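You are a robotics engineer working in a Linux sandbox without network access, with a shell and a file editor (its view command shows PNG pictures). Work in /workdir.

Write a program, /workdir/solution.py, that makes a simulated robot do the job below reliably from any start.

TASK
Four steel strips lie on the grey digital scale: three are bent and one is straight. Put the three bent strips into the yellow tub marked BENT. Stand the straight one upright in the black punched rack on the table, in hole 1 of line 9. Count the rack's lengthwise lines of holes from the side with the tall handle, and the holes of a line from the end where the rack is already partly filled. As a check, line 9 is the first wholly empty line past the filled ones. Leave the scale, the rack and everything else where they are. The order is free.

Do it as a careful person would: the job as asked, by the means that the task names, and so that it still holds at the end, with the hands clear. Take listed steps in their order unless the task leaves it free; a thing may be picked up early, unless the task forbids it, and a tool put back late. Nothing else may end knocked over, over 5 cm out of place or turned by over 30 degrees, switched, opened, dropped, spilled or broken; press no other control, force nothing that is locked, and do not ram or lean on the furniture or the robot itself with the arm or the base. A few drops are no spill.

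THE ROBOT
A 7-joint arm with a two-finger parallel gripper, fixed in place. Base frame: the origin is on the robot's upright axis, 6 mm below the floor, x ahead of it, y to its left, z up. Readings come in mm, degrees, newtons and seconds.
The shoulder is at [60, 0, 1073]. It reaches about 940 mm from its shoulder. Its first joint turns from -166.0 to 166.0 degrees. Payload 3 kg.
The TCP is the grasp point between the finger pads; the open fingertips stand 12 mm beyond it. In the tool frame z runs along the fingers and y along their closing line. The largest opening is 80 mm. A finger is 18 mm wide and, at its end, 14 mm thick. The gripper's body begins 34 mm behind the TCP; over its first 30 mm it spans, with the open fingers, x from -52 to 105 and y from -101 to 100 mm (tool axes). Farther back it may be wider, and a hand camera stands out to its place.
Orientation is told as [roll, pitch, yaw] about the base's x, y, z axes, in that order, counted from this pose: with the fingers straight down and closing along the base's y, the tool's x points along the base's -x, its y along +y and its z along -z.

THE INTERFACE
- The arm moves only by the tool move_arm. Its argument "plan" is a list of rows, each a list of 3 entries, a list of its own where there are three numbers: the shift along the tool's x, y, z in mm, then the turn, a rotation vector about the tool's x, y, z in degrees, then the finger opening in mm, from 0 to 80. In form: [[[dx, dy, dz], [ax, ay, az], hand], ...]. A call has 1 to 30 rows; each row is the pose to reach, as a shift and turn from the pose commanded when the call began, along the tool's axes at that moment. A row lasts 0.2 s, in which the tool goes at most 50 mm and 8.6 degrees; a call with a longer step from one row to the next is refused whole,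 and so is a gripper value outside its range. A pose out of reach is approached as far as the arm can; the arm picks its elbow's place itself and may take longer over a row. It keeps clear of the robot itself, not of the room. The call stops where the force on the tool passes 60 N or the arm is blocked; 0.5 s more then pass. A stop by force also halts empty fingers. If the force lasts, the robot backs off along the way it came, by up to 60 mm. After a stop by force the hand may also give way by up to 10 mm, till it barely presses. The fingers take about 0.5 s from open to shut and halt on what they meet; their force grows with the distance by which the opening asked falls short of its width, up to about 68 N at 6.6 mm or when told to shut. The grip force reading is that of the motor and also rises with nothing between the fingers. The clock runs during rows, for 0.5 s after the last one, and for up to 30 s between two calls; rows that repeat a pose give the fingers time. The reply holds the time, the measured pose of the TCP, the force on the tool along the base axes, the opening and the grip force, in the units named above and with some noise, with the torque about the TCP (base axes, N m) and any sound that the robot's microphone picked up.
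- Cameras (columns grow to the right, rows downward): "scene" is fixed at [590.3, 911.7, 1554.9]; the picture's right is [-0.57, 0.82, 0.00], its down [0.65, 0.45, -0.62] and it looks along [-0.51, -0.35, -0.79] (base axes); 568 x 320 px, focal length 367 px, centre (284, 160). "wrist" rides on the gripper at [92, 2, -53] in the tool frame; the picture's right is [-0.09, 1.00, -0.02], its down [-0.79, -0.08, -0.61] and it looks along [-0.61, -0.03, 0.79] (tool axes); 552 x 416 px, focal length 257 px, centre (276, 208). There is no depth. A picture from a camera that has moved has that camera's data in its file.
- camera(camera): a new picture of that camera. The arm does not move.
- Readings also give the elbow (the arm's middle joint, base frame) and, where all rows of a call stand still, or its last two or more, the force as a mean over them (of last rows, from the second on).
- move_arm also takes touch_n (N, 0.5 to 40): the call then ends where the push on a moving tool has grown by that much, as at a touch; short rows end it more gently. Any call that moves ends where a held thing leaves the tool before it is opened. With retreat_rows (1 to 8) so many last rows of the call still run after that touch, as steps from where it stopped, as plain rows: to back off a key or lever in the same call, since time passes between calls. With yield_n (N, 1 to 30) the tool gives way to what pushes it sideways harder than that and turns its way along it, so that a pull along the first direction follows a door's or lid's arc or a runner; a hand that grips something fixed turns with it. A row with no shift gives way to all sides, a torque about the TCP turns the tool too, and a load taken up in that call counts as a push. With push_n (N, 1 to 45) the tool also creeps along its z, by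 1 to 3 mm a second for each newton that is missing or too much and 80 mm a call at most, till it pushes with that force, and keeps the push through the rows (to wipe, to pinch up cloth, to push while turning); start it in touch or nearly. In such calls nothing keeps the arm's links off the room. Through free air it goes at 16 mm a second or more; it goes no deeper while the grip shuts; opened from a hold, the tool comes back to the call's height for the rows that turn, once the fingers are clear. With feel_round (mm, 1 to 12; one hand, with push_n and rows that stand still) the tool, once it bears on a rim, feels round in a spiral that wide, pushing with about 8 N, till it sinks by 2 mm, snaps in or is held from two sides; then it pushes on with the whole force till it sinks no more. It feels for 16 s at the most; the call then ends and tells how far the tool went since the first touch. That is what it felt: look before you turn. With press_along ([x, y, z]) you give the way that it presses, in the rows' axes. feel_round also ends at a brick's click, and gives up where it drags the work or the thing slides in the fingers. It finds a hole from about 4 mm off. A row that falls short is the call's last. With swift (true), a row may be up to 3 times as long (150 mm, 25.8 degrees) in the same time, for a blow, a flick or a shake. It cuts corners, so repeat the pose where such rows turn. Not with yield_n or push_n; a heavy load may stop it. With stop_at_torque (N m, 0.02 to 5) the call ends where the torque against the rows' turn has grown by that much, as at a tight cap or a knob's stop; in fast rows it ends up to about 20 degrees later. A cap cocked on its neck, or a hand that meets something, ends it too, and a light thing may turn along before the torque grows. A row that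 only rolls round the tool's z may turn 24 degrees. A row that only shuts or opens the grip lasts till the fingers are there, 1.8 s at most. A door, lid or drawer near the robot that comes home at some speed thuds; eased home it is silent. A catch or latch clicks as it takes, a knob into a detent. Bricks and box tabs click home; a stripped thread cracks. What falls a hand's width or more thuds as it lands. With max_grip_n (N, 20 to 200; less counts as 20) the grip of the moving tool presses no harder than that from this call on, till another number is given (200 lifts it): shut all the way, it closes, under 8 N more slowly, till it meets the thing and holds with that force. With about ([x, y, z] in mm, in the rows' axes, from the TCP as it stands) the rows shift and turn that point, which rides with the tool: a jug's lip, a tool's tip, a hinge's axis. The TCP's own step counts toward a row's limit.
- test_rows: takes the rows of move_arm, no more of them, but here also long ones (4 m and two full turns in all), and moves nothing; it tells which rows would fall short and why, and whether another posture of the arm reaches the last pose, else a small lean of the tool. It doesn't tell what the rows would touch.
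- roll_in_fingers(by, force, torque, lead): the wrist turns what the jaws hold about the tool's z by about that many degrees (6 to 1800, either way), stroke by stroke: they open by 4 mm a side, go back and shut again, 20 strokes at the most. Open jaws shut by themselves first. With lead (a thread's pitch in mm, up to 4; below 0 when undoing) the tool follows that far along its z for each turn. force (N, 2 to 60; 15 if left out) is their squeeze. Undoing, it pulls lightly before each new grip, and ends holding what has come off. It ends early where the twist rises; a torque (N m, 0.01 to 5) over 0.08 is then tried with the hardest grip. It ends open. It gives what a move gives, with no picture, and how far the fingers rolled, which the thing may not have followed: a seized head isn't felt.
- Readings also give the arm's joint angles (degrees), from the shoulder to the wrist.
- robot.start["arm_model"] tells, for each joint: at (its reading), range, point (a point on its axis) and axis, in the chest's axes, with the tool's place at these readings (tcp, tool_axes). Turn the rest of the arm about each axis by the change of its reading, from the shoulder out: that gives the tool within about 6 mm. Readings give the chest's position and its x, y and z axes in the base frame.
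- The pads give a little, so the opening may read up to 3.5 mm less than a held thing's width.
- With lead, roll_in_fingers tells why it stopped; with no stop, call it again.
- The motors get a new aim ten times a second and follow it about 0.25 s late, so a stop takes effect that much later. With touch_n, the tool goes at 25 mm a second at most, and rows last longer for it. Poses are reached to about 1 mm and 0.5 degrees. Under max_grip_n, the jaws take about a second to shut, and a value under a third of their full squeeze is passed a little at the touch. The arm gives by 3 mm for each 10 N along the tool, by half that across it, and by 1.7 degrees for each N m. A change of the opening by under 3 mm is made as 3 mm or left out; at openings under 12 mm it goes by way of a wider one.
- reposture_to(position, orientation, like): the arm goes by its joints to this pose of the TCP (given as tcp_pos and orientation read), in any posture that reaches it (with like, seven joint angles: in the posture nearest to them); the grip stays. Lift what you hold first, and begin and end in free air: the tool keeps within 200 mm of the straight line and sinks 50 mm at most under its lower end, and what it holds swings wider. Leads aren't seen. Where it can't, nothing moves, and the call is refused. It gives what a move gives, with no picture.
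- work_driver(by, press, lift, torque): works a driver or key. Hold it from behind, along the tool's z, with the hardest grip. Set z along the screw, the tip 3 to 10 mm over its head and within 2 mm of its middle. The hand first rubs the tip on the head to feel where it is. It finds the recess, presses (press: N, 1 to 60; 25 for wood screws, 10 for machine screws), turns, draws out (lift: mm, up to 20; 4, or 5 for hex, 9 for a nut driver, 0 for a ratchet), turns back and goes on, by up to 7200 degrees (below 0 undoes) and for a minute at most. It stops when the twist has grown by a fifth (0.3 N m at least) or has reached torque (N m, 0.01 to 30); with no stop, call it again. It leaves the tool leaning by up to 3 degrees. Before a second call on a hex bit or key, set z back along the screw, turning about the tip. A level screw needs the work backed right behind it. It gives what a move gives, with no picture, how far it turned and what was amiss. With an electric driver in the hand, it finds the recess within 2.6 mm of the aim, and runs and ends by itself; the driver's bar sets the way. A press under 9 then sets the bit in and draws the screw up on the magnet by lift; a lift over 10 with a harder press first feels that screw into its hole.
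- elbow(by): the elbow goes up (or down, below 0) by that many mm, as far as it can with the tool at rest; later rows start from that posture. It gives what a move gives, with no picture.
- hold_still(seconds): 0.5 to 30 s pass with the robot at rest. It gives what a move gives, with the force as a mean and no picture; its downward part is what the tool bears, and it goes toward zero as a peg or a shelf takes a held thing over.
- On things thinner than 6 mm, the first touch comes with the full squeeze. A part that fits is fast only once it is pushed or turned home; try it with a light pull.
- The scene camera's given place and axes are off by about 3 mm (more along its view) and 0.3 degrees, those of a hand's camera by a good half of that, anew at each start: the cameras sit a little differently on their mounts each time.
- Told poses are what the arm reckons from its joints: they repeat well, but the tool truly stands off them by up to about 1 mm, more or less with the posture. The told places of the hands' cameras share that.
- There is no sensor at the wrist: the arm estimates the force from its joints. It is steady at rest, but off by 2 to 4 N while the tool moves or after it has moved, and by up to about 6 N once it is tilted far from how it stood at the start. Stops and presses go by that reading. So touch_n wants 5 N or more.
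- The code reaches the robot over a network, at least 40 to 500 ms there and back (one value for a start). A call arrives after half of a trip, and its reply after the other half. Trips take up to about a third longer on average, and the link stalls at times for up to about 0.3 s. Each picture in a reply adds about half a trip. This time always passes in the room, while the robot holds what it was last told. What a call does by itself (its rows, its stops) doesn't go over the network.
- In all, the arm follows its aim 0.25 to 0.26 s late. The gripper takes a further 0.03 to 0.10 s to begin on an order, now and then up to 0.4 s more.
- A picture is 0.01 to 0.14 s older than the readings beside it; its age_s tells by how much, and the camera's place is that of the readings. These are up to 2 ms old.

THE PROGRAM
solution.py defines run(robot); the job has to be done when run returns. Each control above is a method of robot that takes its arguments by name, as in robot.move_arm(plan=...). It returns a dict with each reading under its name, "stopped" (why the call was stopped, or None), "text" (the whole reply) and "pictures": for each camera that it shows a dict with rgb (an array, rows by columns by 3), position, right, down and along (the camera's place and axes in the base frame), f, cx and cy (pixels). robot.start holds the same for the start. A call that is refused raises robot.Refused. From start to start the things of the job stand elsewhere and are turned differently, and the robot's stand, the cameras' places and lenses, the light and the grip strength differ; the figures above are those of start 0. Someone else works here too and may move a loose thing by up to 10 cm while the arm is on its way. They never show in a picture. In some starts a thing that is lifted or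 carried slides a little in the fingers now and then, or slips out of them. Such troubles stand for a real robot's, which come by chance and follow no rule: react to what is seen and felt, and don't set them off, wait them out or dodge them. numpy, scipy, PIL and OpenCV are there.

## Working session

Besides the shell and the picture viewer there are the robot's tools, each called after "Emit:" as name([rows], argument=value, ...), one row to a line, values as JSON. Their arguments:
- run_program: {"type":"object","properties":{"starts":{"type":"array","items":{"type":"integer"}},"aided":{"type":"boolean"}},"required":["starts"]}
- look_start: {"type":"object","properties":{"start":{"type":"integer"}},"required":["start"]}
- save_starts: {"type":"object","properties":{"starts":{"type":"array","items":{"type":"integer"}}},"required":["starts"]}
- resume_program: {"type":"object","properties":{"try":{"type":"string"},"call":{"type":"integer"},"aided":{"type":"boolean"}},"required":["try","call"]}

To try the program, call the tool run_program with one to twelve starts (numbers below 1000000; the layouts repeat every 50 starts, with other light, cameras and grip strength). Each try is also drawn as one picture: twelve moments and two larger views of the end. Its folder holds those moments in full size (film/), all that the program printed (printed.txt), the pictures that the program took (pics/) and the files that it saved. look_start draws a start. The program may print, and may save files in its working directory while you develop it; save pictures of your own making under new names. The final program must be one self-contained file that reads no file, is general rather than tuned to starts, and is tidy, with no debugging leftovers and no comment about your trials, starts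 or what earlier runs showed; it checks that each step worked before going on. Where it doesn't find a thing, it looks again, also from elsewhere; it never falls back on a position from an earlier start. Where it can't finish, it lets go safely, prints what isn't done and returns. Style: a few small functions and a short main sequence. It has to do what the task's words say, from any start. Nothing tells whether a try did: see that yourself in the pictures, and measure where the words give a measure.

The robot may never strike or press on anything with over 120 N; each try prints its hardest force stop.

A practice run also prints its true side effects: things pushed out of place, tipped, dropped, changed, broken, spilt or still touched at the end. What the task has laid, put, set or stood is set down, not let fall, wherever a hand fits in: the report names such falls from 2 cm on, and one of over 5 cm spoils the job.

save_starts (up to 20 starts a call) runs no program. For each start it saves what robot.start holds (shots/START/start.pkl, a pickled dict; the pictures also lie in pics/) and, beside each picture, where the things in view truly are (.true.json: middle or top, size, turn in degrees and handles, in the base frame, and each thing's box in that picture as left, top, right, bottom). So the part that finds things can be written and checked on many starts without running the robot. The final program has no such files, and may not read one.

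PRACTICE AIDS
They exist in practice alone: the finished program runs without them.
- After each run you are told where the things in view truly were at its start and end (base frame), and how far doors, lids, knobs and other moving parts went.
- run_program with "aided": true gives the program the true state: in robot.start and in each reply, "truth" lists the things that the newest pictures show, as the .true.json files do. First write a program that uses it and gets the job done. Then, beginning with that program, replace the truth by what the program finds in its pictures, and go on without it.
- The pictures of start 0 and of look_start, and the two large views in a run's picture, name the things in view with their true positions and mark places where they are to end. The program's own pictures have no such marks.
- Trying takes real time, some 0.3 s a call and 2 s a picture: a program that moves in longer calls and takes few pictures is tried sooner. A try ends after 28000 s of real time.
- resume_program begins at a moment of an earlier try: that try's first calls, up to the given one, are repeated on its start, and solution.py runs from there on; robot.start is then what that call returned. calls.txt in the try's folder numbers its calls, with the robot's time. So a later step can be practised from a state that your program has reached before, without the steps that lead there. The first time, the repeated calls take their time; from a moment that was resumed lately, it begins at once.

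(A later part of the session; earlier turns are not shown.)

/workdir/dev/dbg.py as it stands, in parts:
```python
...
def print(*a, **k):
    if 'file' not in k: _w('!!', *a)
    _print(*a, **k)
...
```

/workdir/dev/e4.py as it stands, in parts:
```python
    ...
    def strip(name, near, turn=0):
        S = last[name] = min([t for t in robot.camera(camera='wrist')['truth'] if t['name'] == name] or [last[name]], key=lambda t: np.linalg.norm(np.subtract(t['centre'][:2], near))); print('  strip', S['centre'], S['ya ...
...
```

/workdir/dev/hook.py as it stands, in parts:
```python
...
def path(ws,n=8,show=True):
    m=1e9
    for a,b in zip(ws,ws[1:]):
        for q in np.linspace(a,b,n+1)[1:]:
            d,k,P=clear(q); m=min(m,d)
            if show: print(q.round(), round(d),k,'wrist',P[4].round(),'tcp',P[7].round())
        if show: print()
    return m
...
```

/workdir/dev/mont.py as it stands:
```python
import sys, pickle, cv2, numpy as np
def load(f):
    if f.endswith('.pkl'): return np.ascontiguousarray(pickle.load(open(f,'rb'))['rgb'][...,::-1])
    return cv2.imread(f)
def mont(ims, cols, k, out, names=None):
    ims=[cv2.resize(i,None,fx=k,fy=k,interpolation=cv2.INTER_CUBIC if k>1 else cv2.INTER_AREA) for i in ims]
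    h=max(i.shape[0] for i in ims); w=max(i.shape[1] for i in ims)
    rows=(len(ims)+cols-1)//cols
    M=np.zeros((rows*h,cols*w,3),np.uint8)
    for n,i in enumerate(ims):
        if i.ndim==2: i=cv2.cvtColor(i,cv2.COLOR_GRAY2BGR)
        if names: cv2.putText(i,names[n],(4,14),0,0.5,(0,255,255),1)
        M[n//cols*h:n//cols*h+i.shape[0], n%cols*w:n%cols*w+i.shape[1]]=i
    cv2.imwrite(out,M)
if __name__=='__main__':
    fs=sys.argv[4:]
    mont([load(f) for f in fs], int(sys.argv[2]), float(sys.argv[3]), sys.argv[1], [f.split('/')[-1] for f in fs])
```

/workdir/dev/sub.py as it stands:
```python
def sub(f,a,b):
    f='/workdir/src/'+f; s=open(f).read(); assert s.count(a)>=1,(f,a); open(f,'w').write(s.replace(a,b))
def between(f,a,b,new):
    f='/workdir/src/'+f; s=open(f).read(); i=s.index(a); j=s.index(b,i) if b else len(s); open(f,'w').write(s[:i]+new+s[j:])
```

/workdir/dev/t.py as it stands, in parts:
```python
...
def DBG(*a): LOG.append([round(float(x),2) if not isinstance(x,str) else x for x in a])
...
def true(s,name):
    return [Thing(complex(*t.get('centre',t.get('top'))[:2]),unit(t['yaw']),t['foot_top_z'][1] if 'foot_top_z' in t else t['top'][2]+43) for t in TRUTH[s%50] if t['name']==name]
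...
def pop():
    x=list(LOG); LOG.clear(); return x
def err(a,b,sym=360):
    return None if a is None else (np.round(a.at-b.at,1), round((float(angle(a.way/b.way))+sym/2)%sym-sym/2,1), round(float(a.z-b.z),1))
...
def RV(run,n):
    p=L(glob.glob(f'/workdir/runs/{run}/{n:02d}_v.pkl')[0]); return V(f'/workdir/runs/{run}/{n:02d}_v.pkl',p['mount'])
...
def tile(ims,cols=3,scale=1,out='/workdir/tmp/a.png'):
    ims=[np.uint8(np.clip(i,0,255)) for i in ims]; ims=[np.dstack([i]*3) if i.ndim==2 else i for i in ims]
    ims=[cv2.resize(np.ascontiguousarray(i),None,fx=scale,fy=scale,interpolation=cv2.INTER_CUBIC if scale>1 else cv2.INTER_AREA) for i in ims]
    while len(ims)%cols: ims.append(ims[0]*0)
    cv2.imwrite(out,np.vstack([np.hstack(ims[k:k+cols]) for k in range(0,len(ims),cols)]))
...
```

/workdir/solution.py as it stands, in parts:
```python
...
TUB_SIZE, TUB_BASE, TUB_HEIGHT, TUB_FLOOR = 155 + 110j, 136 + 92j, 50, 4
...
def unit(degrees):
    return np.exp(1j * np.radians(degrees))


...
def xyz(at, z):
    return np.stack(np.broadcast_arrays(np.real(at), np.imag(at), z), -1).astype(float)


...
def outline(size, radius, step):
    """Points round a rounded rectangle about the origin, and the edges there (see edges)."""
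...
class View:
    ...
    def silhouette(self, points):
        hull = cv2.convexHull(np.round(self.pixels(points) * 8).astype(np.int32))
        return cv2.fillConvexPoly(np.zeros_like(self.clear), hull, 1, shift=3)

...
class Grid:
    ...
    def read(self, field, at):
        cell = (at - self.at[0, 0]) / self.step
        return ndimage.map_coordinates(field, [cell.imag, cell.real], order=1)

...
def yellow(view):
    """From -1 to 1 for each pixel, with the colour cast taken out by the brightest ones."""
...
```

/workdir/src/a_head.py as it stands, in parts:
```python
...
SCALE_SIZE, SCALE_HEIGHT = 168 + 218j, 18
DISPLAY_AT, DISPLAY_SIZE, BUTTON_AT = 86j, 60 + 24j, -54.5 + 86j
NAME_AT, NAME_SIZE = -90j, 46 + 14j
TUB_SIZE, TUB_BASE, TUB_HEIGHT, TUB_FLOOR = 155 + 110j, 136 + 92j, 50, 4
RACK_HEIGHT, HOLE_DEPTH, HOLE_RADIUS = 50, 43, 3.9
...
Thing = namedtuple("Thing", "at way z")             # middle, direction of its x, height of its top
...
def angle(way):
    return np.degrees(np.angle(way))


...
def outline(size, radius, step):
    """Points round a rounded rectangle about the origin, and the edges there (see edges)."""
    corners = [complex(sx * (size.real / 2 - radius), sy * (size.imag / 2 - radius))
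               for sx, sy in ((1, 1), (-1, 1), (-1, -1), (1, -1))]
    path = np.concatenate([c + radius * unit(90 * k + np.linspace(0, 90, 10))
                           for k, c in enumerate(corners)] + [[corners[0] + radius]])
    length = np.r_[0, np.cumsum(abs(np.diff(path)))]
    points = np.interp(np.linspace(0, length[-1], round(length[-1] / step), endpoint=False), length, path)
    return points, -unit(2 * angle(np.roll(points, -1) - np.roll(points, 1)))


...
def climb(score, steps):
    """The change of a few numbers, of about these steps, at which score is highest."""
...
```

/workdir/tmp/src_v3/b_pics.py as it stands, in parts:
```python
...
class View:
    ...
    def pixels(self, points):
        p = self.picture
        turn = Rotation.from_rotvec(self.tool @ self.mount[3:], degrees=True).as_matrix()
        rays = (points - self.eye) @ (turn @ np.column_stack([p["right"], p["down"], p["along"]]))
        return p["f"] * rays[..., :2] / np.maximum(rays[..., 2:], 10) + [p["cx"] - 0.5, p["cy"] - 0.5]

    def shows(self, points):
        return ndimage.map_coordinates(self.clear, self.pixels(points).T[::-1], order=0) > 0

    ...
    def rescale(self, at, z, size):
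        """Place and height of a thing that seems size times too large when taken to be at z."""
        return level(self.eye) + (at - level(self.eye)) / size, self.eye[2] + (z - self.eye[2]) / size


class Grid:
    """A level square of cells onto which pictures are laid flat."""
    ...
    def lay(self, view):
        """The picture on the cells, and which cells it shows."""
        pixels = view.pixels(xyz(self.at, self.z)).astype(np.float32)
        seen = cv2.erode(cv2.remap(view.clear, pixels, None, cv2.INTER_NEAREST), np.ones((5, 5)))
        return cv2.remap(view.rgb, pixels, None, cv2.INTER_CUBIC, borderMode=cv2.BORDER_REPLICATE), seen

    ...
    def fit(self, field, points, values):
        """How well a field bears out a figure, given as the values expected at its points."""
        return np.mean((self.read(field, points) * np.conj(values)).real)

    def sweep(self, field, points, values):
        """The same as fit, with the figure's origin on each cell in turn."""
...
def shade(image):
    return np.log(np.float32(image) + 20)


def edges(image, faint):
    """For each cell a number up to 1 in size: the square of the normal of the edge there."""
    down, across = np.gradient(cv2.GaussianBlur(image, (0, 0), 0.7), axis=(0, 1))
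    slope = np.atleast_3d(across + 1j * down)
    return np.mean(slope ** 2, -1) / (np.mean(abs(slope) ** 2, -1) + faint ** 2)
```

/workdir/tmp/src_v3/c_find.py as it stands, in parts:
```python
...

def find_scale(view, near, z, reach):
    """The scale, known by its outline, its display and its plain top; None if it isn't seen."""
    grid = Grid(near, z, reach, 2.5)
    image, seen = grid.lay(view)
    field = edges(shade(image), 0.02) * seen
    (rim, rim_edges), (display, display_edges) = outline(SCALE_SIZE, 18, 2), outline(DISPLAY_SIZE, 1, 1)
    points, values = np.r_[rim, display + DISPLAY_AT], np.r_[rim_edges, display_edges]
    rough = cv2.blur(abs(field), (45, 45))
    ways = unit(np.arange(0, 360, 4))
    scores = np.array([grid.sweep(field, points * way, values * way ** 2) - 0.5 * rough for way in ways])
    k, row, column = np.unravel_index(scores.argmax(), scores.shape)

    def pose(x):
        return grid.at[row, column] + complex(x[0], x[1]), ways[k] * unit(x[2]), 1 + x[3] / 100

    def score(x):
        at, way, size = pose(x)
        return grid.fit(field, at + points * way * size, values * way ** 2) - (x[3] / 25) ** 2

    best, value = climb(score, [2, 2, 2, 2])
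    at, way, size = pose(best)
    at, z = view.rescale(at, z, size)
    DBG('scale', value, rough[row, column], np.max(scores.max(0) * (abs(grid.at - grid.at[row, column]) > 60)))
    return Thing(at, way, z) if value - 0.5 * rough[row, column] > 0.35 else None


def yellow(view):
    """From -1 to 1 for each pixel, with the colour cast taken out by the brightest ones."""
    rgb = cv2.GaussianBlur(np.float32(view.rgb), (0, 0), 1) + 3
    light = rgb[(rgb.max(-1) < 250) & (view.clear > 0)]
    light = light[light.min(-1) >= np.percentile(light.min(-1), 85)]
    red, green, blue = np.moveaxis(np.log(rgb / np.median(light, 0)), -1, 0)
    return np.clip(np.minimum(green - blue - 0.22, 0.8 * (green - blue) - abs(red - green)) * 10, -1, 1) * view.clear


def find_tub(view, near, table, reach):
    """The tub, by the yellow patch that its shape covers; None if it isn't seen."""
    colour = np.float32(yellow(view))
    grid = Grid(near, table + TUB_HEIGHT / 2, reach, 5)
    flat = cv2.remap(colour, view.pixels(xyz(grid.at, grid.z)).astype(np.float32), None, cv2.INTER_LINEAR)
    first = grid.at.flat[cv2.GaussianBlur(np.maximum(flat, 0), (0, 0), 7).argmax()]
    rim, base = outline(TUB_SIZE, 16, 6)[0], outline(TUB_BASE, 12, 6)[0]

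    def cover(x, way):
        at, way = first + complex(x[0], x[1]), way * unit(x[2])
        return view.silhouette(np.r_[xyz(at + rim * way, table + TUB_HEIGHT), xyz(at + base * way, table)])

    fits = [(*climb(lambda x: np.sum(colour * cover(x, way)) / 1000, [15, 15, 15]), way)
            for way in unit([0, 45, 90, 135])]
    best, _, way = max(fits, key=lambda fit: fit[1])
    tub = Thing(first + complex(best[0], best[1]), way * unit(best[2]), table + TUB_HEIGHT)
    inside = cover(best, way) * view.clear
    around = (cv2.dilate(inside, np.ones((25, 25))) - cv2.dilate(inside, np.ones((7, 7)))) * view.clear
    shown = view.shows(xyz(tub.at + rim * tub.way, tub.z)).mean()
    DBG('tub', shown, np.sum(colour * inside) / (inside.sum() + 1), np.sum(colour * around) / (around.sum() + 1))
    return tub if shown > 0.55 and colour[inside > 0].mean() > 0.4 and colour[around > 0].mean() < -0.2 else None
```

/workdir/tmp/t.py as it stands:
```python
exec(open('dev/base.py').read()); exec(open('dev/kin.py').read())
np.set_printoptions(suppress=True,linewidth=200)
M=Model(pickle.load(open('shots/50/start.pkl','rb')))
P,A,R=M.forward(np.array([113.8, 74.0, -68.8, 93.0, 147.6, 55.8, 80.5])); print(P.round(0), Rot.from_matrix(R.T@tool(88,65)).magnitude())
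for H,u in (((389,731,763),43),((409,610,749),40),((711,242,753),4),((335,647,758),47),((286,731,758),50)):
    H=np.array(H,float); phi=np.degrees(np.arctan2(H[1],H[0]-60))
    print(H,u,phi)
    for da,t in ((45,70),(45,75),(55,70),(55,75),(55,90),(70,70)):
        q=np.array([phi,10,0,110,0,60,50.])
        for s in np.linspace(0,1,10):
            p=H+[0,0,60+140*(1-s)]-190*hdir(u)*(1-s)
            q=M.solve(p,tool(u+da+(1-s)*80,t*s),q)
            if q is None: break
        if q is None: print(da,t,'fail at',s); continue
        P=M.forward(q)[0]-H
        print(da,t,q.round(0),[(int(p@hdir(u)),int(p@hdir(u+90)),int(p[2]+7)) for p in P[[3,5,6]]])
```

Emit:
run_program(starts=[7,11,12,13,14,15])

```text
start 7: the program ran to its end; ended at 499 s after 264 calls; force stops 0; side effects: none; picture: runs/024_start7/film.png
truly, at the start (base frame, mm): fallen strip middle [214.0, 533.0, 764.0], turned -82.0 degrees; next free hole in row nine top [395.0, 581.0, 752.0], turned 41.0 degrees; bent strip middle [269.0, 421.0, 764.0], turned 129.0 degrees; reject tub middle [53.0, 675.0, 770.0], turned 147.0 degrees; bent strip middle [191.0, 468.0, 764.0], turned -124.0 degrees; bent strip middle [273.0, 492.0, 764.0], turned -166.0 degrees; digital scale tare button middle [140.0, 492.0, 764.0], slid to -0.0 (shut 0.0, open 2.0)
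truly, at the end (base frame, mm): fallen strip middle [395.0, 580.0, 784.0], turned 90.0 degrees; next free hole in row nine top [395.0, 581.0, 752.0], turned 41.0 degrees; reject tub middle [58.0, 684.0, 770.0], turned 148.0 degrees; steel strip middle [382.0, 597.0, 784.0], turned -49.0 degrees; steel strip middle [381.0, 606.0, 784.0], turned -106.0 degrees; steel strip middle [394.0, 604.0, 784.0], turned 8.0 degrees; steel strip middle [370.0, 609.0, 784.0], turned -105.0 degrees; steel strip middle [404.0, 602.0, 784.0], turned -107.0 degrees; steel strip middle [390.0, 616.0, 784.0], turned -49.0 degrees; steel strip middle [401.0, 612.0, 784.0], turned -172.0 degrees; steel strip middle [379.0, 620.0, 784.0], turned 131.0 degrees; steel strip middle [368.0, 623.0, 784.0], turned 131.0 degrees; steel strip middle [415.0, 609.0, 784.0], turned 8.0 degrees; steel strip middle [388.0, 628.0, 784.0], turned 131.0 degrees; steel strip middle [402.0, 624.0, 784.0], turned 8.0 degrees; steel strip middle [379.0, 631.0, 784.0], turned 74.0 degrees
truly, parts that move: digital scale tare button slides from 0 (shut) to 2 (open) mm: -0 at the start, -0 to -0 on the way, -0 at the end
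A step didn't work: the tub has been moved.
A step didn't work: the tub has been moved.
A step didn't work: the tub has been moved.
A step didn't work: the strip isn't seen where it lay.
A step didn't work: the fingers can't get at a strip.
A step didn't work: the fingers can't get at a strip.
A step didn't work: the fingers can't get at a strip.
A step didn't work: the fingers can't get at a strip.
A step didn't work: no strip is found that can be taken.
A step didn't work: no strip is found that can be taken.
A step didn't work: the fingers can't get at a strip.
Not done: only 0 of the 3 bent strips are known to be in the tub.
end 0 True (395.1+580.8j) 794.1 touch 1.94|touch 0.0|touch 0.0|touch -0.3|touch -4.75|depth -1.0 0.0 41.52 684

start 11: the program ran to its end; ended at 242 s after 129 calls; force stops 0; side effects: none; picture: runs/024_start11/film.png
truly, at the start (base frame, mm): fallen strip middle [247.0, 516.0, 768.0], turned -78.0 degrees; next free hole in row nine top [400.0, 706.0, 756.0], turned 42.0 degrees; bent strip middle [319.0, 581.0, 768.0], turned 151.0 degrees; reject tub middle [112.0, 744.0, 774.0], turned 22.0 degrees; bent strip middle [159.0, 593.0, 768.0], turned 46.0 degrees; bent strip middle [267.0, 568.0, 768.0], turned 142.0 degrees; digital scale tare button middle [144.0, 615.0, 768.0], slid to -0.0 (shut 0.0, open 2.0); digital scale middle [240.0, 579.0, 758.0], turned -143.0 degrees
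truly, at the end (base frame, mm): fallen strip middle [400.0, 706.0, 788.0], turned 109.0 degrees; next free hole in row nine top [400.0, 706.0, 756.0], turned 42.0 degrees; bent strip middle [90.0, 738.0, 754.0], turned 107.0 degrees; reject tub middle [112.0, 744.0, 774.0], turned 22.0 degrees; bent strip middle [106.0, 744.0, 755.0], turned 136.0 degrees; bent strip middle [133.0, 756.0, 754.0], turned 113.0 degrees; steel strip middle [408.0, 727.0, 788.0], turned -105.0 degrees; steel strip middle [419.0, 735.0, 788.0], turned 10.0 degrees; steel strip middle [398.0, 729.0, 788.0], turned 10.0 degrees; steel strip middle [404.0, 737.0, 788.0], turned -170.0 degrees; steel strip middle [386.0, 721.0, 788.0], turned -47.0 degrees; steel strip middle [427.0, 744.0, 788.0], turned 76.0 degrees; steel strip middle [417.0, 746.0, 788.0], turned -170.0 degrees; steel strip middle [385.0, 730.0, 788.0], turned -104.0 degrees; steel strip middle [394.0, 741.0, 788.0], turned -48.0 degrees; steel strip middle [406.0, 749.0, 788.0], turned 10.0 degrees
truly, parts that move: digital scale tare button slides from 0 (shut) to 2 (open) mm: -0 at the start, -0 to -0 on the way, -0 at the end
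end 3 True (399.8+705.8j) 798.9 touch 3.88|touch -0.1|touch 0.3|touch -0.8|touch -4.55|depth -1.0 0.0 42.12 315

start 12: the program ran to its end; ended at 256 s after 146 calls; force stops 1, the hardest at 177 N; side effects: none; picture: runs/024_start12/film.png
truly, at the start (base frame, mm): fallen strip middle [169.0, 540.0, 762.0], turned 143.0 degrees; next free hole in row nine top [306.0, 748.0, 750.0], turned 53.0 degrees; bent strip middle [109.0, 558.0, 762.0], turned 149.0 degrees; reject tub middle [28.0, 723.0, 768.0], turned 47.0 degrees; bent strip middle [128.0, 606.0, 762.0], turned -5.0 degrees; bent strip middle [218.0, 580.0, 762.0], turned -110.0 degrees; digital scale middle [179.0, 596.0, 752.0], turned -127.0 degrees
truly, at the end (base frame, mm): fallen strip middle [306.0, 750.0, 782.0], turned -91.0 degrees; next free hole in row nine top [306.0, 748.0, 750.0], turned 53.0 degrees; bent strip middle [10.0, 710.0, 748.0], turned 147.0 degrees; reject tub middle [28.0, 723.0, 768.0], turned 47.0 degrees; bent strip middle [25.0, 724.0, 748.0], turned -45.0 degrees; bent strip middle [47.0, 739.0, 748.0], turned -37.0 degrees; steel strip middle [310.0, 771.0, 782.0], turned -94.0 degrees; steel strip middle [319.0, 781.0, 782.0], turned 21.0 degrees; steel strip middle [300.0, 771.0, 782.0], turned 21.0 degrees; steel strip middle [289.0, 761.0, 782.0], turned -37.0 degrees; steel strip middle [305.0, 780.0, 782.0], turned -159.0 degrees; steel strip middle [287.0, 770.0, 782.0], turned -93.0 degrees; steel strip middle [325.0, 792.0, 782.0], turned 87.0 degrees; steel strip middle [315.0, 791.0, 782.0], turned -159.0 degrees; steel strip middle [293.0, 782.0, 782.0], turned -37.0 degrees; steel strip middle [304.0, 792.0,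 782.0], turned 21.0 degrees
truly, parts that move: digital scale tare button slides from 0 (shut) to 2 (open) mm: -0 at the start, -0 to -0 on the way, -0 at the end
A step didn't work: the fingers shut on nothing.
end 3 True (307.6+749j) 793.3 touch -1.78|touch -1.58|touch -0.2|touch 0.0|touch 0.1|touch -5.35|depth -1.0 0.0 43.19 312

start 13: the simulator could not run this start; take another

start 14: the simulator could not run this start; take another

start 15: the simulator could not run this start; take another
```

```bash
cd /workdir && grep -n "!!\|touch\|grasp\|strips\|hover\|unhook" runs/024_start12/log.txt | cut -c1-200 | head -30; grep -n -B12 -A8 "shut on nothing" runs/024_start12/log.txt | cut -c1-230
```

```text
1:   unhook? every row is in reach
38:   strips B0.70@113+562j S0.82@170+540j B0.57@130+601j B0.52@215+582j
39:   grasp 6.29 0.0 112.09 561.06 328.1 0.0 20.0
42:   hover 0.49 2.29
46:   touch -1.78
48:!! A step didn't work: the fingers shut on nothing.
58:   strips S0.66@171+541j B0.57@129+581j B0.52@126+597j B0.53@210+575j
59:   grasp 3.72 0.83 135.39 572.62 -53.88 0.0 20.0
62:   hover 0.47 0.68
68:   touch -1.58
90:   strips S0.79@172+540j B0.59@126+597j B0.51@209+574j
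91:   grasp 5.02 0.0 126.41 598.8 -3.28 0.0 20.0
94:   hover 0.72 1.06
100:   touch -0.2
122:   strips S0.78@172+540j B0.50@209+575j
123:   grasp 6.11 0.0 210.16 574.15 -114.17 0.0 20.0
126:   hover 0.68 1.06
131:   touch 0.0
153:   strips S0.78@172+541j
154:   grasp 7.5 0.0 171.99 541.03 310.84 0.0 20.0
157:   hover 0.6 0.62
161:   touch 0.1
173:   hover 0.54 0.92
179:   touch -5.35
210:!! end 3 True (307.6+749j) 793.3 touch -1.78|touch -1.58|touch -0.2|touch 0.0|touch 0.1|touch -5.35|depth -1.0 0.0 43.19 312
36-snap 8 30
37-   scale 0.79 0.25 0.34
38-   strips B0.70@113+562j S0.82@170+540j B0.57@130+601j B0.52@215+582j
39-   grasp 6.29 0.0 112.09 561.06 328.1 0.0 20.0
40-go [112.1, 561.1, 842.6, 328.1, 0.0] 8  err [0.0, 0.3, 0.5] F [-0.3, 0.8, 0.1] w 19.8 q [60, 26, 24, 124, -18, 34, -51] t 34.3 
41-snap 9 39
42-   hover 0.49 2.29
43-go [112.1, 561.1, 783.6, 328.1, 0.0] 4  err [-0.2, -0.2, -0.5] F [0.6, -0.4, -0.4] w 19.8 q [64, 33, 19, 122, -23, 28, -47] t 36.3 
44-go [112.1, 561.1, 767.6, 328.1, 0.0] 11 T err [0.1, 0.4, 6.2] F [1.8, 0.2, 0.4] w 19.8 q [64, 35, 19, 122, -24, 27, -47] t 38.8 stopped in row 9: the force on the tool changed by as much a
45-go [112.1, 561.1, 767.6, 328.1, 0.0] 5 T err [0.1, 0.4, 6.2] F [1.8, -0.1, 0.9] w 19.8 q [64, 35, 19, 122, -24, 27, -47] t 40.1 stopped in row 3: the force on the tool changed by as much a
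46-   touch -1.78
47-   grip 0.0 0.0 111.9 562.2 774.6
48:!! A step didn't work: the fingers shut on nothing.
49-   grip 14.0 14.1 111.6 562.5 775.8
50-go [111.6, 562.5, 875.6, 328.2, -0.2] 5  err [0.7, -0.5, -1.1] F [0.2, 0.5, -1.4] w 14.1 q [58, 22, 26, 124, -16, 37, -52] t 44.3 
51-go [221.2, 599.0, 924.2, 191.6, 16.0] 19  err [-0.3, 0.5, 0.4] F [-0.3, 0.8, -0.7] w 80.1 q [65, 26, 7, 104, 12, 59, 53] t 49.0 
52-snap 10 56
53-go [207.0, 627.5, 924.2, 236.6, 16.0] 7  err [0.1, -0.1, -0.5] F [0.9, -0.9, -1.7] w 80.1 q [66, 35, 12, 88, -2, 73, 20] t 51.5 
54-snap 11 58
55-go [176.9, 637.6, 924.2, 281.6, 16.0] 6  err [-0.4, 0.0, 0.6] F [0.8, -0.2, -1.3] w 80.1 q [67, 36, 17, 87, -16, 74, -12] t 53.9 
56-snap 12 60
```

```bash
cd /workdir && grep -n "!!\|tub\|unhook\|scale at" runs/024_start7/log.txt | cut -c1-200 | head -40; grep -n -m1 -B22 "tub has been" runs/024_start7/log.txt | cut -c1-200
```

```text
1:   unhook? would fall short: row 1 (row 1: the arm would meet the robot's body; short by 437.0 mm and 0.0 degrees; another posture of the arm reaches the last pose)
6:   scale at 241.38 483.1 51.13 760.08
29:   tub 1.0 0.74 -0.77
30:   tub at 52.12 674.25 -33.43 793.46
52:   tub 0.62 0.8 -0.89
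53:   tub at 83.39 680.19 57.02 795.3
56:   tub 0.71 0.72 -0.6
57:   tub at 77.38 682.15 61.34 795.3
67:   tub 1.0 0.89 -0.86
68:   tub at 55.27 678.25 147.45 795.3
69:!! A step didn't work: the tub has been moved.
93:   tub 0.58 0.8 -0.93
94:   tub at 85.69 684.16 57.87 795.4
97:   tub 0.71 0.68 -0.75
98:   tub at 79.77 685.21 61.65 795.4
108:   tub 1.0 0.88 -0.86
109:   tub at 56.52 681.88 -31.39 795.4
110:!! A step didn't work: the tub has been moved.
134:   tub 0.6 0.76 -0.93
135:   tub at 87.25 688.63 58.97 795.4
138:   tub 0.71 0.64 -0.79
139:   tub at 81.13 689.12 62.64 795.4
149:   tub 0.99 0.87 -0.88
150:   tub at 57.1 684.03 -31.51 795.4
151:!! A step didn't work: the tub has been moved.
175:!! A step didn't work: the strip isn't seen where it lay.
187:   scale at 240.88 483.43 51.51 762.18
200:!! A step didn't work: the fingers can't get at a strip.
220:!! A step didn't work: the fingers can't get at a strip.
240:!! A step didn't work: the fingers can't get at a strip.
260:!! A step didn't work: the fingers can't get at a strip.
279:!! A step didn't work: no strip is found that can be taken.
298:!! A step didn't work: no strip is found that can be taken.
318:!! A step didn't work: the fingers can't get at a strip.
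384:!! Not done: only 0 of the 3 bent strips are known to be in the tub.
385:!! end 0 True (395.1+580.8j) 794.1 touch 1.94|touch 0.0|touch 0.0|touch -0.3|touch -4.75|depth -1.0 0.0 41.52 684
47-   grip 0.0 6.1 270.0 423.3 775.3
48-go [270.0, 423.3, 819.3, 308.2, 0.2] 3  err [-0.2, -0.6, 0.0] F [-1.9, -1.1, -0.3] w 6.1 q [47, 17, 15, 142, -11, 22, -57] t 57.2 
49-go [193.8, 533.4, 819.3, 314.4, 0.0] 6  err [0.7, 0.6, -0.3] F [-0.8, -0.1, -0.9] w 6.1 q [57, 26, 17, 127, -16, 29, -47] t 59.2 
50-go [53.8, 676.5, 811.3, 314.4, 0.0] 9  err [-0.6, -0.2, -0.2] F [-1.6, 0.4, -0.1] w 6.1 q [76, 44, 17, 96, -17, 43, -34] t 61.7 
51-snap 10 72
52-   tub 0.62 0.8 -0.89
53-   tub at 83.39 680.19 57.02 795.3
54-go [85.1, 682.4, 811.3, 314.4, 0.0] 2  err [0.4, -0.1, 0.0] F [-0.7, 0.5, 0.5] w 6.1 q [73, 45, 17, 94, -17, 43, -37] t 63.1 
55-snap 11 75
56-   tub 0.71 0.72 -0.6
57-   tub at 77.38 682.15 61.34 795.3
58-go [89.8, 705.8, 811.3, 331.3, 0.0] 3  err [-0.0, 0.3, -0.7] F [-1.3, -0.1, 0.2] w 6.1 q [72, 49, 20, 87, -20, 47, -53] t 64.7 
59-go [89.8, 706.1, 768.3, 331.3, 0.0] 11 T err [0.4, 0.9, 39.0] F [-1.3, 0.0, -0.1] w 6.1 q [72, 50, 19, 87, -20, 47, -52] t 66.0 stopped in row 4: the force on the tool changed by as much a
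60-go [89.9, 706.3, 775.5, 331.3, 0.0] 22 T err [0.5, -0.1, 31.7] F [-1.5, -0.7, 0.0] w 6.1 q [72, 50, 20, 86, -20, 48, -53] t 67.5 stopped in row 4: the force on the tool changed by as much a
61-go [90.4, 706.2, 811.3, 331.6, 0.2] 1  err [0.2, 0.1, -0.2] F [-1.3, -0.9, -0.8] w 6.1 q [72, 49, 20, 87, -20, 48, -53] t 68.5 
62-go [80.0, 681.2, 811.3, 241.3, 0.0] 13  err [-1.2, 0.5, 0.3] F [-1.3, 0.5, -0.2] w 6.1 q [85, 43, 4, 95, -4, 42, 30] t 71.8 
63-go [78.8, 681.7, 768.3, 241.3, 0.0] 11 T err [0.4, -0.5, -0.4] F [-0.1, 1.3, 0.6] w 6.1 q [85, 48, 4, 94, -5, 38, 30] t 74.8 
64-   grip 14.1 14.1 79.3 681.3 767.9
65-go [79.3, 681.3, 860.3, 240.9, -0.2] 5  err [0.0, 0.1, 0.1] F [0.1, -0.3, 0.2] w 14.1 q [85, 38, 4, 96, -3, 46, 29] t 77.9 
66-snap 12 96
67-   tub 1.0 0.89 -0.86
68-   tub at 55.27 678.25 147.45 795.3
69:!! A step didn't work: the tub has been moved.
```

```bash
cd /workdir && cat dev/t.py; sed -n 58,72p runs/024_start12/log.txt | cut -c1-230; sed -n 18,45p runs/024_start12/calls.txt | cut -c1-250; sed -n 40,48p runs/024_start7/log.txt | cut -c1-230;  grep -n -m1 -B6 -A2 "touch" runs/024_start11/log.txt | cut -c1-230
```

```text
import sys, glob, pickle, json, time
sys.path.insert(0,'/workdir/dev')
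from mont import mont
LOG=[]
def DBG(*a): LOG.append([round(float(x),2) if not isinstance(x,str) else x for x in a])
for f in sorted(glob.glob('/workdir/src/*.py')): exec(compile(open(f).read(),f,'exec'))
np.set_printoptions(suppress=True,linewidth=200)
def L(f): return pickle.load(open(f,'rb'))
TRUTH={}
for s in [int(d) for d in __import__("os").listdir("/workdir/shots") if int(d)<50]:
    TRUTH[s]=json.load(open(f'/workdir/shots/{s}/pics/000_scene.true.json'))['things']
def true(s,name):
    return [Thing(complex(*t.get('centre',t.get('top'))[:2]),unit(t['yaw']),t['foot_top_z'][1] if 'foot_top_z' in t else t['top'][2]+43) for t in TRUTH[s%50] if t['name']==name]
def V(f,mount=None):
    p=L(f); v=View(p,p['R'],np.zeros(6) if mount is None else mount); v.hide_fingers(p['tcp'],p['width']); return v
def pop():
    x=list(LOG); LOG.clear(); return x
def err(a,b,sym=360):
    return None if a is None else (np.round(a.at-b.at,1), round((float(angle(a.way/b.way))+sym/2)%sym-sym/2,1), round(float(a.z-b.z),1))
import os
MOUNT=L('/workdir/tmp/mount.pkl') if os.path.exists('/workdir/tmp/mount.pkl') else {}
def VV(s,n,d=None):
    return V(glob.glob(f'/workdir/runs/{d or ("006" if s==50 else "007")}_start{s}/{n}_*')[0],MOUNT.get(s))
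def tstrips(T):
    out=[]
    for b in T:
        if b['name'] not in ('bent strip','fallen strip'): continue
        c=complex(*b['centre'][:2]); w=unit(b['yaw'])
        if b['name']=='bent strip':
            half=np.degrees(np.arcsin((b['size'][1]-4.7)/32)); out.append(Strip(c-(b['size'][1]/2-2.4)*1j*w,(w*unit(half),-w*unit(-half)),b['foot_top_z'][0],1))
        else: out.append(Strip(c,(w,-w),b['foot_top_z'][0],1))
    return out
def serr(s,T):
    if not T: return 'FALSE %.2f'%s.score
    t=min(T,key=lambda t:abs(t.at-s.at))
    if abs(t.at-s.at)>8: return 'FALSE %.2f'%s.score
    d=(s.at-t.at)/t.legs[0]
    return '%s%s %.2f d(%.1f,%.1f) a%.1f'%('B' if is_bent(s) else 'S','' if is_bent(s)==is_bent(t) else '!!',s.score,d.real,d.imag,max(min(abs(angle(a/b)) for b in t.legs) for a in s.legs))
def draw(g,view,strips):
    im,seen=g.lay(view); im=np.ascontiguousarray((im*seen[...,None])[...,::-1])
    for s in strips:
        for l in s.legs:
            a,b=((p-g.at[0,0])/g.step*8 for p in (s.at,s.at+32*l))
            cv2.line(im,(int(a.real),int(a.imag)),(int(b.real),int(b.imag)),(0,0,255) if is_bent(s) else (0,255,0),1,cv2.LINE_AA,3)
    return np.ascontiguousarray(im[::-1])
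def RV(run,n):
    p=L(glob.glob(f'/workdir/runs/{run}/{n:02d}_v.pkl')[0]); return V(f'/workdir/runs/{run}/{n:02d}_v.pkl',p['mount'])
def show(run,ns,cols=3,scale=1,crop=None,out='/workdir/tmp/a.png'):
    ims=[RV(run,n).rgb[...,::-1] for n in ns]
    if crop: ims=[i[crop[1]:crop[3],crop[0]:crop[2]] for i in ims]
    tile(ims,cols,scale,out)
def tile(ims,cols=3,scale=1,out='/workdir/tmp/a.png'):
    ims=[np.uint8(np.clip(i,0,255)) for i in ims]; ims=[np.dstack([i]*3) if i.ndim==2 else i for i in ims]
    ims=[cv2.resize(np.ascontiguousarray(i),None,fx=scale,fy=scale,interpolation=cv2.INTER_CUBIC if scale>1 else cv2.INTER_AREA) for i in ims]
    while len(ims)%cols: ims.append(ims[0]*0)
    cv2.imwrite(out,np.vstack([np.hstack(ims[k:k+cols]) for k in range(0,len(ims),cols)]))
def surveys(pattern='0[01][09]_*'):
    """(run, start, three snaps) for each look at the scale's strips."""
    for d in sorted(glob.glob('/workdir/runs/'+pattern)):
        if not os.path.exists(d+'/log.txt'): continue
        ls=open(d+'/log.txt').read().splitlines(); sn=[]
        for a,b in zip(ls,ls[1:]):
            if a.startswith('snap'): sn.append(int(a.split()[1]))
            if a.strip().startswith('scale ') and b.strip().startswith('strips'): yield d.split('/')[-1],int(d.split('start')[1]),sn[-3:]
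def tscale(s):
    t=true(s,'digital scale')[0]; return t._replace(way=-t.way)
def uprights(pattern='0*'):
    """(run, snap) of pictures taken with a strip held upright."""
    for d in sorted(glob.glob('/workdir/runs/'+pattern)):
        for f in sorted(glob.glob(d+'/*_v.pkl')):
            p=L(f)
            if p['R'][2,0]>0.8 and 2<p['width']<6: yield d.split('/')[-1],int(f.split('/')[-1][:-6]),p
def pairs(run,new):
    views=[RV(run,n) for n in new]; m=views[0].mount
    ls=open(f'/workdir/runs/{run}/log.txt').read().split('grasp')[0]
    old=[RV(run,n) for n in range(ls.count('snap'))]
    for o in old: o.mount=m
    return views,[min(old,key=lambda o:np.linalg.norm(o.eye-v.eye)) for v in views]
def lrack(run):
    x,y,a,z=map(float,[l for l in open(f'/workdir/runs/{run}/log.txt') if 'rack at' in l][-1].split()[2:6]); return Rack(complex(x,y),unit(a)*12.8,unit(a+90)*9.7,z)
def nsnaps(run): return len(glob.glob(f'/workdir/runs/{run}/*_v.pkl'))
   strips S0.66@171+541j B0.57@129+581j B0.52@126+597j B0.53@210+575j
   grasp 3.72 0.83 135.39 572.62 -53.88 0.0 20.0
go [135.4, 572.6, 842.6, 306.1, 0.0] 4  err [0.4, -0.4, -0.2] F [1.4, 0.0, -0.5] w 20.0 q [60, 27, 22, 121, -17, 35, -32] t 59.5 
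snap 13 68
   hover 0.47 0.68
go [135.4, 572.6, 783.6, 306.1, 0.0] 4  err [0.7, 0.1, 0.1] F [1.2, 0.4, -0.7] w 20.0 q [63, 35, 19, 119, -22, 29, -29] t 61.4 
go [135.4, 572.6, 783.6, 306.1, 0.0] 1  err [-0.9, 0.7, 0.1] F [1.7, 0.4, -1.7] w 20.0 q [63, 35, 18, 119, -22, 29, -28] t 62.5 
go [135.4, 572.6, 783.6, 306.1, 0.0] 1  err [0.6, -0.3, -0.4] F [0.3, -0.2, -0.8] w 20.0 q [63, 35, 18, 119, -22, 29, -29] t 63.5 
go [135.4, 572.6, 767.6, 306.1, 0.0] 11 T err [-0.2, -0.1, 6.4] F [0.8, -1.2, 0.0] w 19.8 q [63, 36, 18, 119, -22, 28, -28] t 65.9 stopped in row 8: the force on the tool changed by as much a
go [135.4, 572.6, 767.6, 306.1, 0.0] 5 T err [-0.1, -0.1, 6.4] F [1.1, -1.3, -0.1] w 19.8 q [63, 36, 18, 119, -22, 28, -28] t 67.2 stopped in row 3: the force on the tool changed by as much a
   touch -1.58
   grip 0.0 3.7 135.3 572.5 774.1
go [135.3, 572.5, 818.1, 306.0, -0.0] 3  err [0.3, -0.3, -0.7] F [0.7, -0.7, -1.3] w 3.7 q [61, 30, 21, 120, -20, 32, -30] t 70.1 
go [136.0, 637.1, 818.1, 320.1, 0.0] 3  err [-0.8, -0.5, 0.0] F [1.3, 0.1, -0.7] w 3.7 q [62, 39, 23, 105, -23, 40, -43] t 71.6 
go [37.3, 719.7, 810.1, 320.1, 0.0] 6  err [-0.5, 0.2, 0.0] F [2.0, -0.1, -1.2] w 3.7 q [74, 52, 22, 82, -23, 50, -36] t 73.6 
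18 25.9 s camera
19 28.1 s move_arm
20 28.2 s camera
21 34.3 s move_arm
22 34.5 s camera
23 36.3 s move_arm
24 38.8 s move_arm
25 40.1 s move_arm
26 41.0 s move_arm
27 42.5 s move_arm
28 44.3 s move_arm
29 49.0 s move_arm
30 49.2 s camera
31 51.5 s move_arm
32 51.7 s camera
33 53.9 s move_arm
34 54.0 s camera
35 59.5 s move_arm
36 59.6 s camera
37 61.4 s move_arm
38 62.5 s move_arm
39 63.5 s move_arm
40 65.9 s move_arm
41 67.2 s move_arm
42 68.6 s move_arm
43 70.1 s move_arm
44 71.6 s move_arm
45 73.6 s move_arm
go [269.9, 422.6, 840.5, 307.9, 0.0] 7  err [-0.0, -0.5, 0.1] F [-1.0, 0.6, 0.3] w 20.1 q [45, 13, 17, 143, -9, 25, -58] t 49.7 
snap 9 53
   hover 0.48 1.17
go [269.9, 422.6, 781.5, 307.9, 0.0] 4  err [0.1, 0.4, -0.4] F [-1.6, 0.3, 0.4] w 20.1 q [48, 23, 12, 141, -16, 18, -52] t 51.4 
go [269.9, 422.6, 765.5, 307.9, 0.0] 11 T err [0.1, 0.6, 9.9] F [-1.6, 0.2, -0.1] w 20.1 q [51, 24, 10, 141, -16, 16, -52] t 53.3 stopped in row 7: the force on the tool changed by as much a
go [269.9, 422.6, 765.5, 307.9, 0.0] 7 T err [0.1, 0.7, 9.9] F [-0.5, 0.1, -0.1] w 20.1 q [51, 24, 10, 141, -16, 16, -52] t 54.5 stopped in row 3: the force on the tool changed by as much a
   touch 1.94
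   grip 0.0 6.1 270.0 423.3 775.3
go [270.0, 423.3, 819.3, 308.2, 0.2] 3  err [-0.2, -0.6, 0.0] F [-1.9, -1.1, -0.3] w 6.1 q [47, 17, 15, 142, -11, 22, -57] t 57.2 
40-go [317.7, 583.6, 842.3, 331.2, 0.0] 9  err [0.3, -0.8, 0.4] F [-0.4, 1.3, -1.1] w 20.0 q [41, 37, 26, 106, -24, 42, -70] t 37.1 
41-snap 9 42
42-   hover 0.5 1.21
43-go [317.7, 583.6, 783.3, 331.2, 0.0] 4  err [-0.4, -0.1, -0.4] F [-1.2, -0.7, -2.4] w 20.0 q [43, 44, 24, 105, -27, 37, -68] t 39.3 
44-go [317.7, 583.6, 767.3, 331.2, 0.0] 11 T err [-0.7, 0.4, 12.0] F [-0.6, -2.2, -1.0] w 20.0 q [44, 44, 24, 104, -27, 37, -68] t 41.1 stopped in row 5: the force on the tool changed by as much a
45-go [317.7, 583.6, 767.3, 331.2, 0.0] 9 T err [-0.7, 0.4, 11.9] F [-0.6, -1.4, -0.4] w 20.0 q [44, 44, 24, 104, -27, 37, -68] t 42.5 stopped in row 3: the force on the tool changed by as much a
46:   touch 3.88
47-   grip 0.0 5.7 317.1 584.0 779.4
48-go [317.1, 584.0, 823.4, 331.2, -0.2] 3  err [-0.1, -0.3, 0.4] F [-1.1, -0.4, -3.3] w 5.7 q [42, 39, 26, 106, -25, 40, -69] t 45.6 
```

```bash
cd /workdir && grep -l max_grip_n runs/*/solution.py | head; python3 - <<'E'
exec(open('dev/t.py').read())
ims=[]
for n in (10,11,12):
    v=RV('024_start7',n); ims.append(v.rgb[...,::-1].copy())
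for n in (10,11,12):
    v=RV('024_start7',n); y=np.dstack([yellow(v)*127+128]*3).astype(np.uint8)
    rim, base = outline(TUB_SIZE, 16, 6)[0], outline(TUB_BASE, 12, 6)[0]
    at,way=53+675j,unit(147)
    c=v.silhouette(np.r_[xyz(at + rim * way, 795), xyz(at + base * way, 745)])
    y[cv2.morphologyEx(c,cv2.MORPH_GRADIENT,np.ones((3,3)))>0]=(0,0,255); ims.append(y)
tile(ims,3,0.7)
E
```

```text
runs/014_start27/solution.py
runs/015_start27/solution.py
```

View /workdir/tmp/a.png

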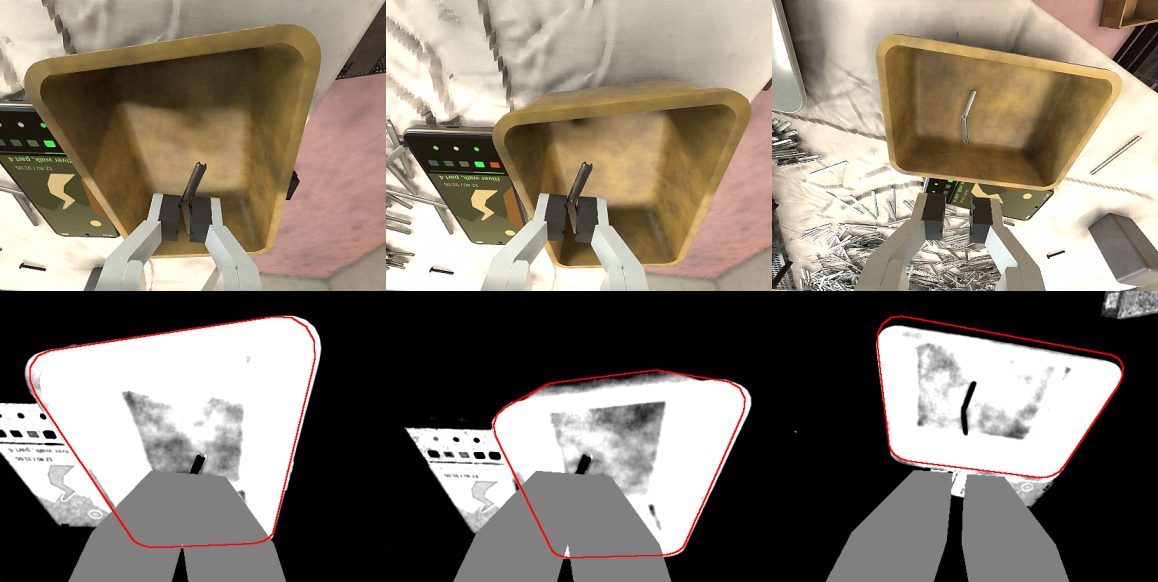

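```bash
cd /workdir && cat >> dev/t.py <<'E'
XT={11:(112+744j,22,799),12:(28+723j,47,793)}
def ttub(s):
    s%=50
    if s in XT: return Thing(XT[s][0],unit(XT[s][1]),XT[s][2])
    t=true(s,'reject tub'); return t[0] if t else None
def tubsnaps(pattern='0*'):
    for d in sorted(glob.glob('/workdir/runs/'+pattern)):
        if not os.path.exists(d+'/log.txt'): continue
        ls=open(d+'/log.txt').read().splitlines()
        for a,b in zip(ls,ls[1:]):
            if a.startswith('snap') and b.strip().startswith('tub '): yield d.split('/')[-1],int(d.split('start')[1]),int(a.split()[1])
E
python3 - <<'E'
exec(open('dev/t.py').read())
A=list(tubsnaps()); print(len(A), sorted({s for r,s,n in A if ttub(s) is None}))
ims=[]; seen_=set()
for r,s,n in A:
    t=ttub(s)
    if t is None or n not in (10,) or s%50 in seen_: continue
    seen_.add(s%50)
    v=RV(r,n); g=Grid(0,t.z,100,0.8); g.at=t.at+g.at*t.way
    im,seen=g.lay(v); im=im[...,::-1].copy()
    for p in outline(TUB_SIZE,16,8)[0]: im[int(round((p.imag+100)/.8)),int(round((p.real+100)/.8))]=(0,0,255)
    ims.append(im[30:-30])
tile(ims[:10],5,1)
E
```

```text
103 []
```

View /workdir/tmp/a.png

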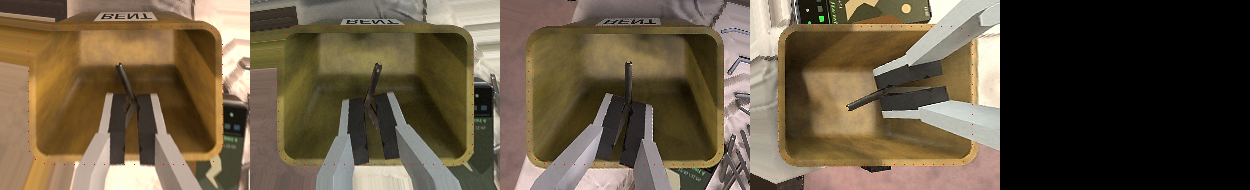

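```bash
cd /workdir && python3 - <<'E'
exec(open('dev/sub.py').read())
between('c_find.py','def find_scale','def yellow','''def find_figure(view, grid, field, outlines, bonus, spread):
    """The thing whose outlines best fit a field of edges, helped by a bonus for each cell; and its score.

    It may seem larger or smaller than the outlines, by a part of spread percent.
    """
    points, values = np.hstack(outlines)
    ways = unit(np.arange(0, 360, 4))
    scores = np.array([grid.sweep(field, points * way, values * way ** 2) + bonus for way in ways])
    k, row, column = np.unravel_index(scores.argmax(), scores.shape)

    def pose(x):
        return grid.at[row, column] + complex(x[0], x[1]), ways[k] * unit(x[2]), 1 + x[3] / 100

    def score(x):
        at, way, size = pose(x)
        return grid.fit(field, at + points * way * size, values * way ** 2) - (x[3] / spread) ** 2

    best, value = climb(score, [2, 2, 2, 2])
    at, way, size = pose(best)
    at, z = view.rescale(at, grid.z, size)
    DBG('figure', value, bonus[row, column], best[3], np.max(scores.max(0) * (abs(grid.at - grid.at[row, column]) > 15)))
    return Thing(at, way, z), value + bonus[row, column]


def find_scale(view, near, z, reach):
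    """The scale, known by its outline, its display and its plain top; None if it isn't seen."""
    grid = Grid(near, z, reach, 2.5)
    image, seen = grid.lay(view)
    field = edges(shade(image), 0.02) * seen
    outlines = outline(SCALE_SIZE, 18, 2), outline(DISPLAY_SIZE, 1, 1) + [[DISPLAY_AT], [0]]
    scale, score = find_figure(view, grid, field, outlines, -0.5 * cv2.blur(abs(field), (45, 45)), 25)
    DBG('scale', score)
    return scale if score > 0.35 else None


''')
between('c_find.py','def find_tub',None,'''def find_tub(view, near, table, reach):
    """The tub, known by the two edges of its rim and the yellow within; None if it isn't seen."""
    grid = Grid(near, table + TUB_HEIGHT, reach, 2.5)
    image, seen = grid.lay(view)
    colour = cv2.remap(yellow(view), view.pixels(xyz(grid.at, grid.z)).astype(np.float32), None, cv2.INTER_LINEAR)
    field = edges(shade(image), 0.03) * seen * (cv2.dilate(colour, np.ones((3, 3))) > 0)
    outlines = outline(TUB_SIZE, 18, 1.2), outline(TUB_SIZE - (12 + 12j), 12, 2.4)
    tub, score = find_figure(view, grid, field, outlines, 0.3 * cv2.blur(colour, (35, 35)), 25)
    DBG('tub', score)
    return tub._replace(z=grid.z) if score > 0.0 else None


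''')
sub('a_head.py','return points, -unit(2 * angle(np.roll(points, -1) - np.roll(points, 1)))','return np.array([points, -unit(2 * angle(np.roll(points, -1) - np.roll(points, 1)))])')
sub('a_head.py','TUB_SIZE, TUB_BASE, TUB_HEIGHT, TUB_FLOOR = 155 + 110j, 136 + 92j, 50, 4','TUB_SIZE, TUB_HEIGHT, TUB_FLOOR = 156 + 111j, 50, 4')
sub('c_find.py','''    return np.clip(np.minimum(green - blue - 0.22, 0.8 * (green - blue) - abs(red - green)) * 10, -1, 1) * view.clear
''','''    return np.clip(np.minimum(green - blue - 0.22, 0.8 * (green - blue) - abs(red - green)) * 10, -1, 1) * view.clear
''')
E
cat > tmp/tt.py <<'E'
exec(open('dev/t.py').read())
out=[]
for r,s,n in tubsnaps():
    t=ttub(s); v=RV(r,n); pop(); t0=time.time(); f=find_tub(v,t.at+30,t.z-50,260); lg=pop()
    e=err(f,t,180); sh=v.shows(xyz(t.at+outline(TUB_SIZE,16,6)[0]*t.way,t.z)).mean()
    out.append((lg[1][1],r,n,lg[0][1:],e[:2],round(sh,2),round(time.time()-t0,1)))
out.sort()
for o in out[:12]: print(*o)
print()
for o in sorted(out,key=lambda o:-abs(o[4][0]))[:12]: print(*o)
print(np.percentile([o[3][2] for o in out],[5,50,95]))
E
python3 tmp/tt.py | sed 's/np.complex128//'
```

```text
0.52 016_start2 31 [0.4, 0.12, -0.93, 0.33] ((0.6+1.7j), -0.5) 0.6 0.4
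0.53 024_start11 16 [0.47, 0.07, -0.27, 0.39] ((-2.9+1j), 1.1) 0.7 0.4
0.53 024_start7 25 [0.46, 0.07, 1.19, 0.47] ((5.1+6j), 2.2) 0.65 0.5
0.54 024_start7 11 [0.45, 0.1, 1.4, 0.42] ((0.5-1j), -0.2) 0.63 0.5
0.54 024_start7 17 [0.44, 0.1, 0.83, 0.48] ((1.5+4.3j), 0.8) 0.67 0.5
0.54 024_start7 18 [0.46, 0.07, 1.22, 0.46] ((3.6+2.4j), 1.0) 0.63 0.4
0.54 024_start7 24 [0.45, 0.09, 0.97, 0.47] ((2.7+8j), 2.7) 0.69 0.4
0.57 016_start2 10 [0.43, 0.15, -0.13, 0.37] ((0.2+0.2j), 0.3) 0.68 0.4
0.58 016_start1 10 [0.45, 0.13, -1.22, 0.43] ((0.3-2.4j), -0.8) 0.63 0.4
0.58 016_start1 25 [0.46, 0.12, -0.88, 0.43] ((-0.1-2.5j), -1.2) 0.74 0.4
0.58 024_start7 10 [0.47, 0.11, 1.11, 0.51] ((-0.7+0.9j), -0.1) 0.68 0.4
0.59 016_start1 16 [0.47, 0.13, -0.93, 0.42] ((-0.1-2.1j), -0.8) 0.71 0.4

0.98 024_start7 26 [0.74, 0.24, -0.71, 0.62] ((3.5+9.9j), 1.3) 1.0 0.4
0.54 024_start7 24 [0.45, 0.09, 0.97, 0.47] ((2.7+8j), 2.7) 0.69 0.4
1.0 024_start7 19 [0.76, 0.24, -0.16, 0.62] ((3+7.8j), 1.4) 1.0 0.4
0.53 024_start7 25 [0.46, 0.07, 1.19, 0.47] ((5.1+6j), 2.2) 0.65 0.5
0.54 024_start7 17 [0.44, 0.1, 0.83, 0.48] ((1.5+4.3j), 0.8) 0.67 0.5
0.54 024_start7 18 [0.46, 0.07, 1.22, 0.46] ((3.6+2.4j), 1.0) 0.63 0.4
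1.0 024_start7 12 [0.75, 0.25, 0.21, 0.63] ((1.8+3.9j), 0.3) 1.0 0.6
1.03 024_start7 5 [0.83, 0.21, -1.73, 0.66] ((-2.8+2.2j), 0.1) 1.0 0.5
1.08 018_start5 5 [0.86, 0.22, -1.26, 0.67] ((-2.2+2.2j), 0.4) 1.0 0.4
0.53 024_start11 16 [0.47, 0.07, -0.27, 0.39] ((-2.9+1j), 1.1) 0.7 0.4
0.58 016_start1 25 [0.46, 0.12, -0.88, 0.43] ((-0.1-2.5j), -1.2) 0.74 0.4
0.71 018_start5 23 [0.54, 0.17, 0.2, 0.48] ((-2.5-0j), -0.2) 0.87 0.4
[-2.065 -0.49   1.182]
```

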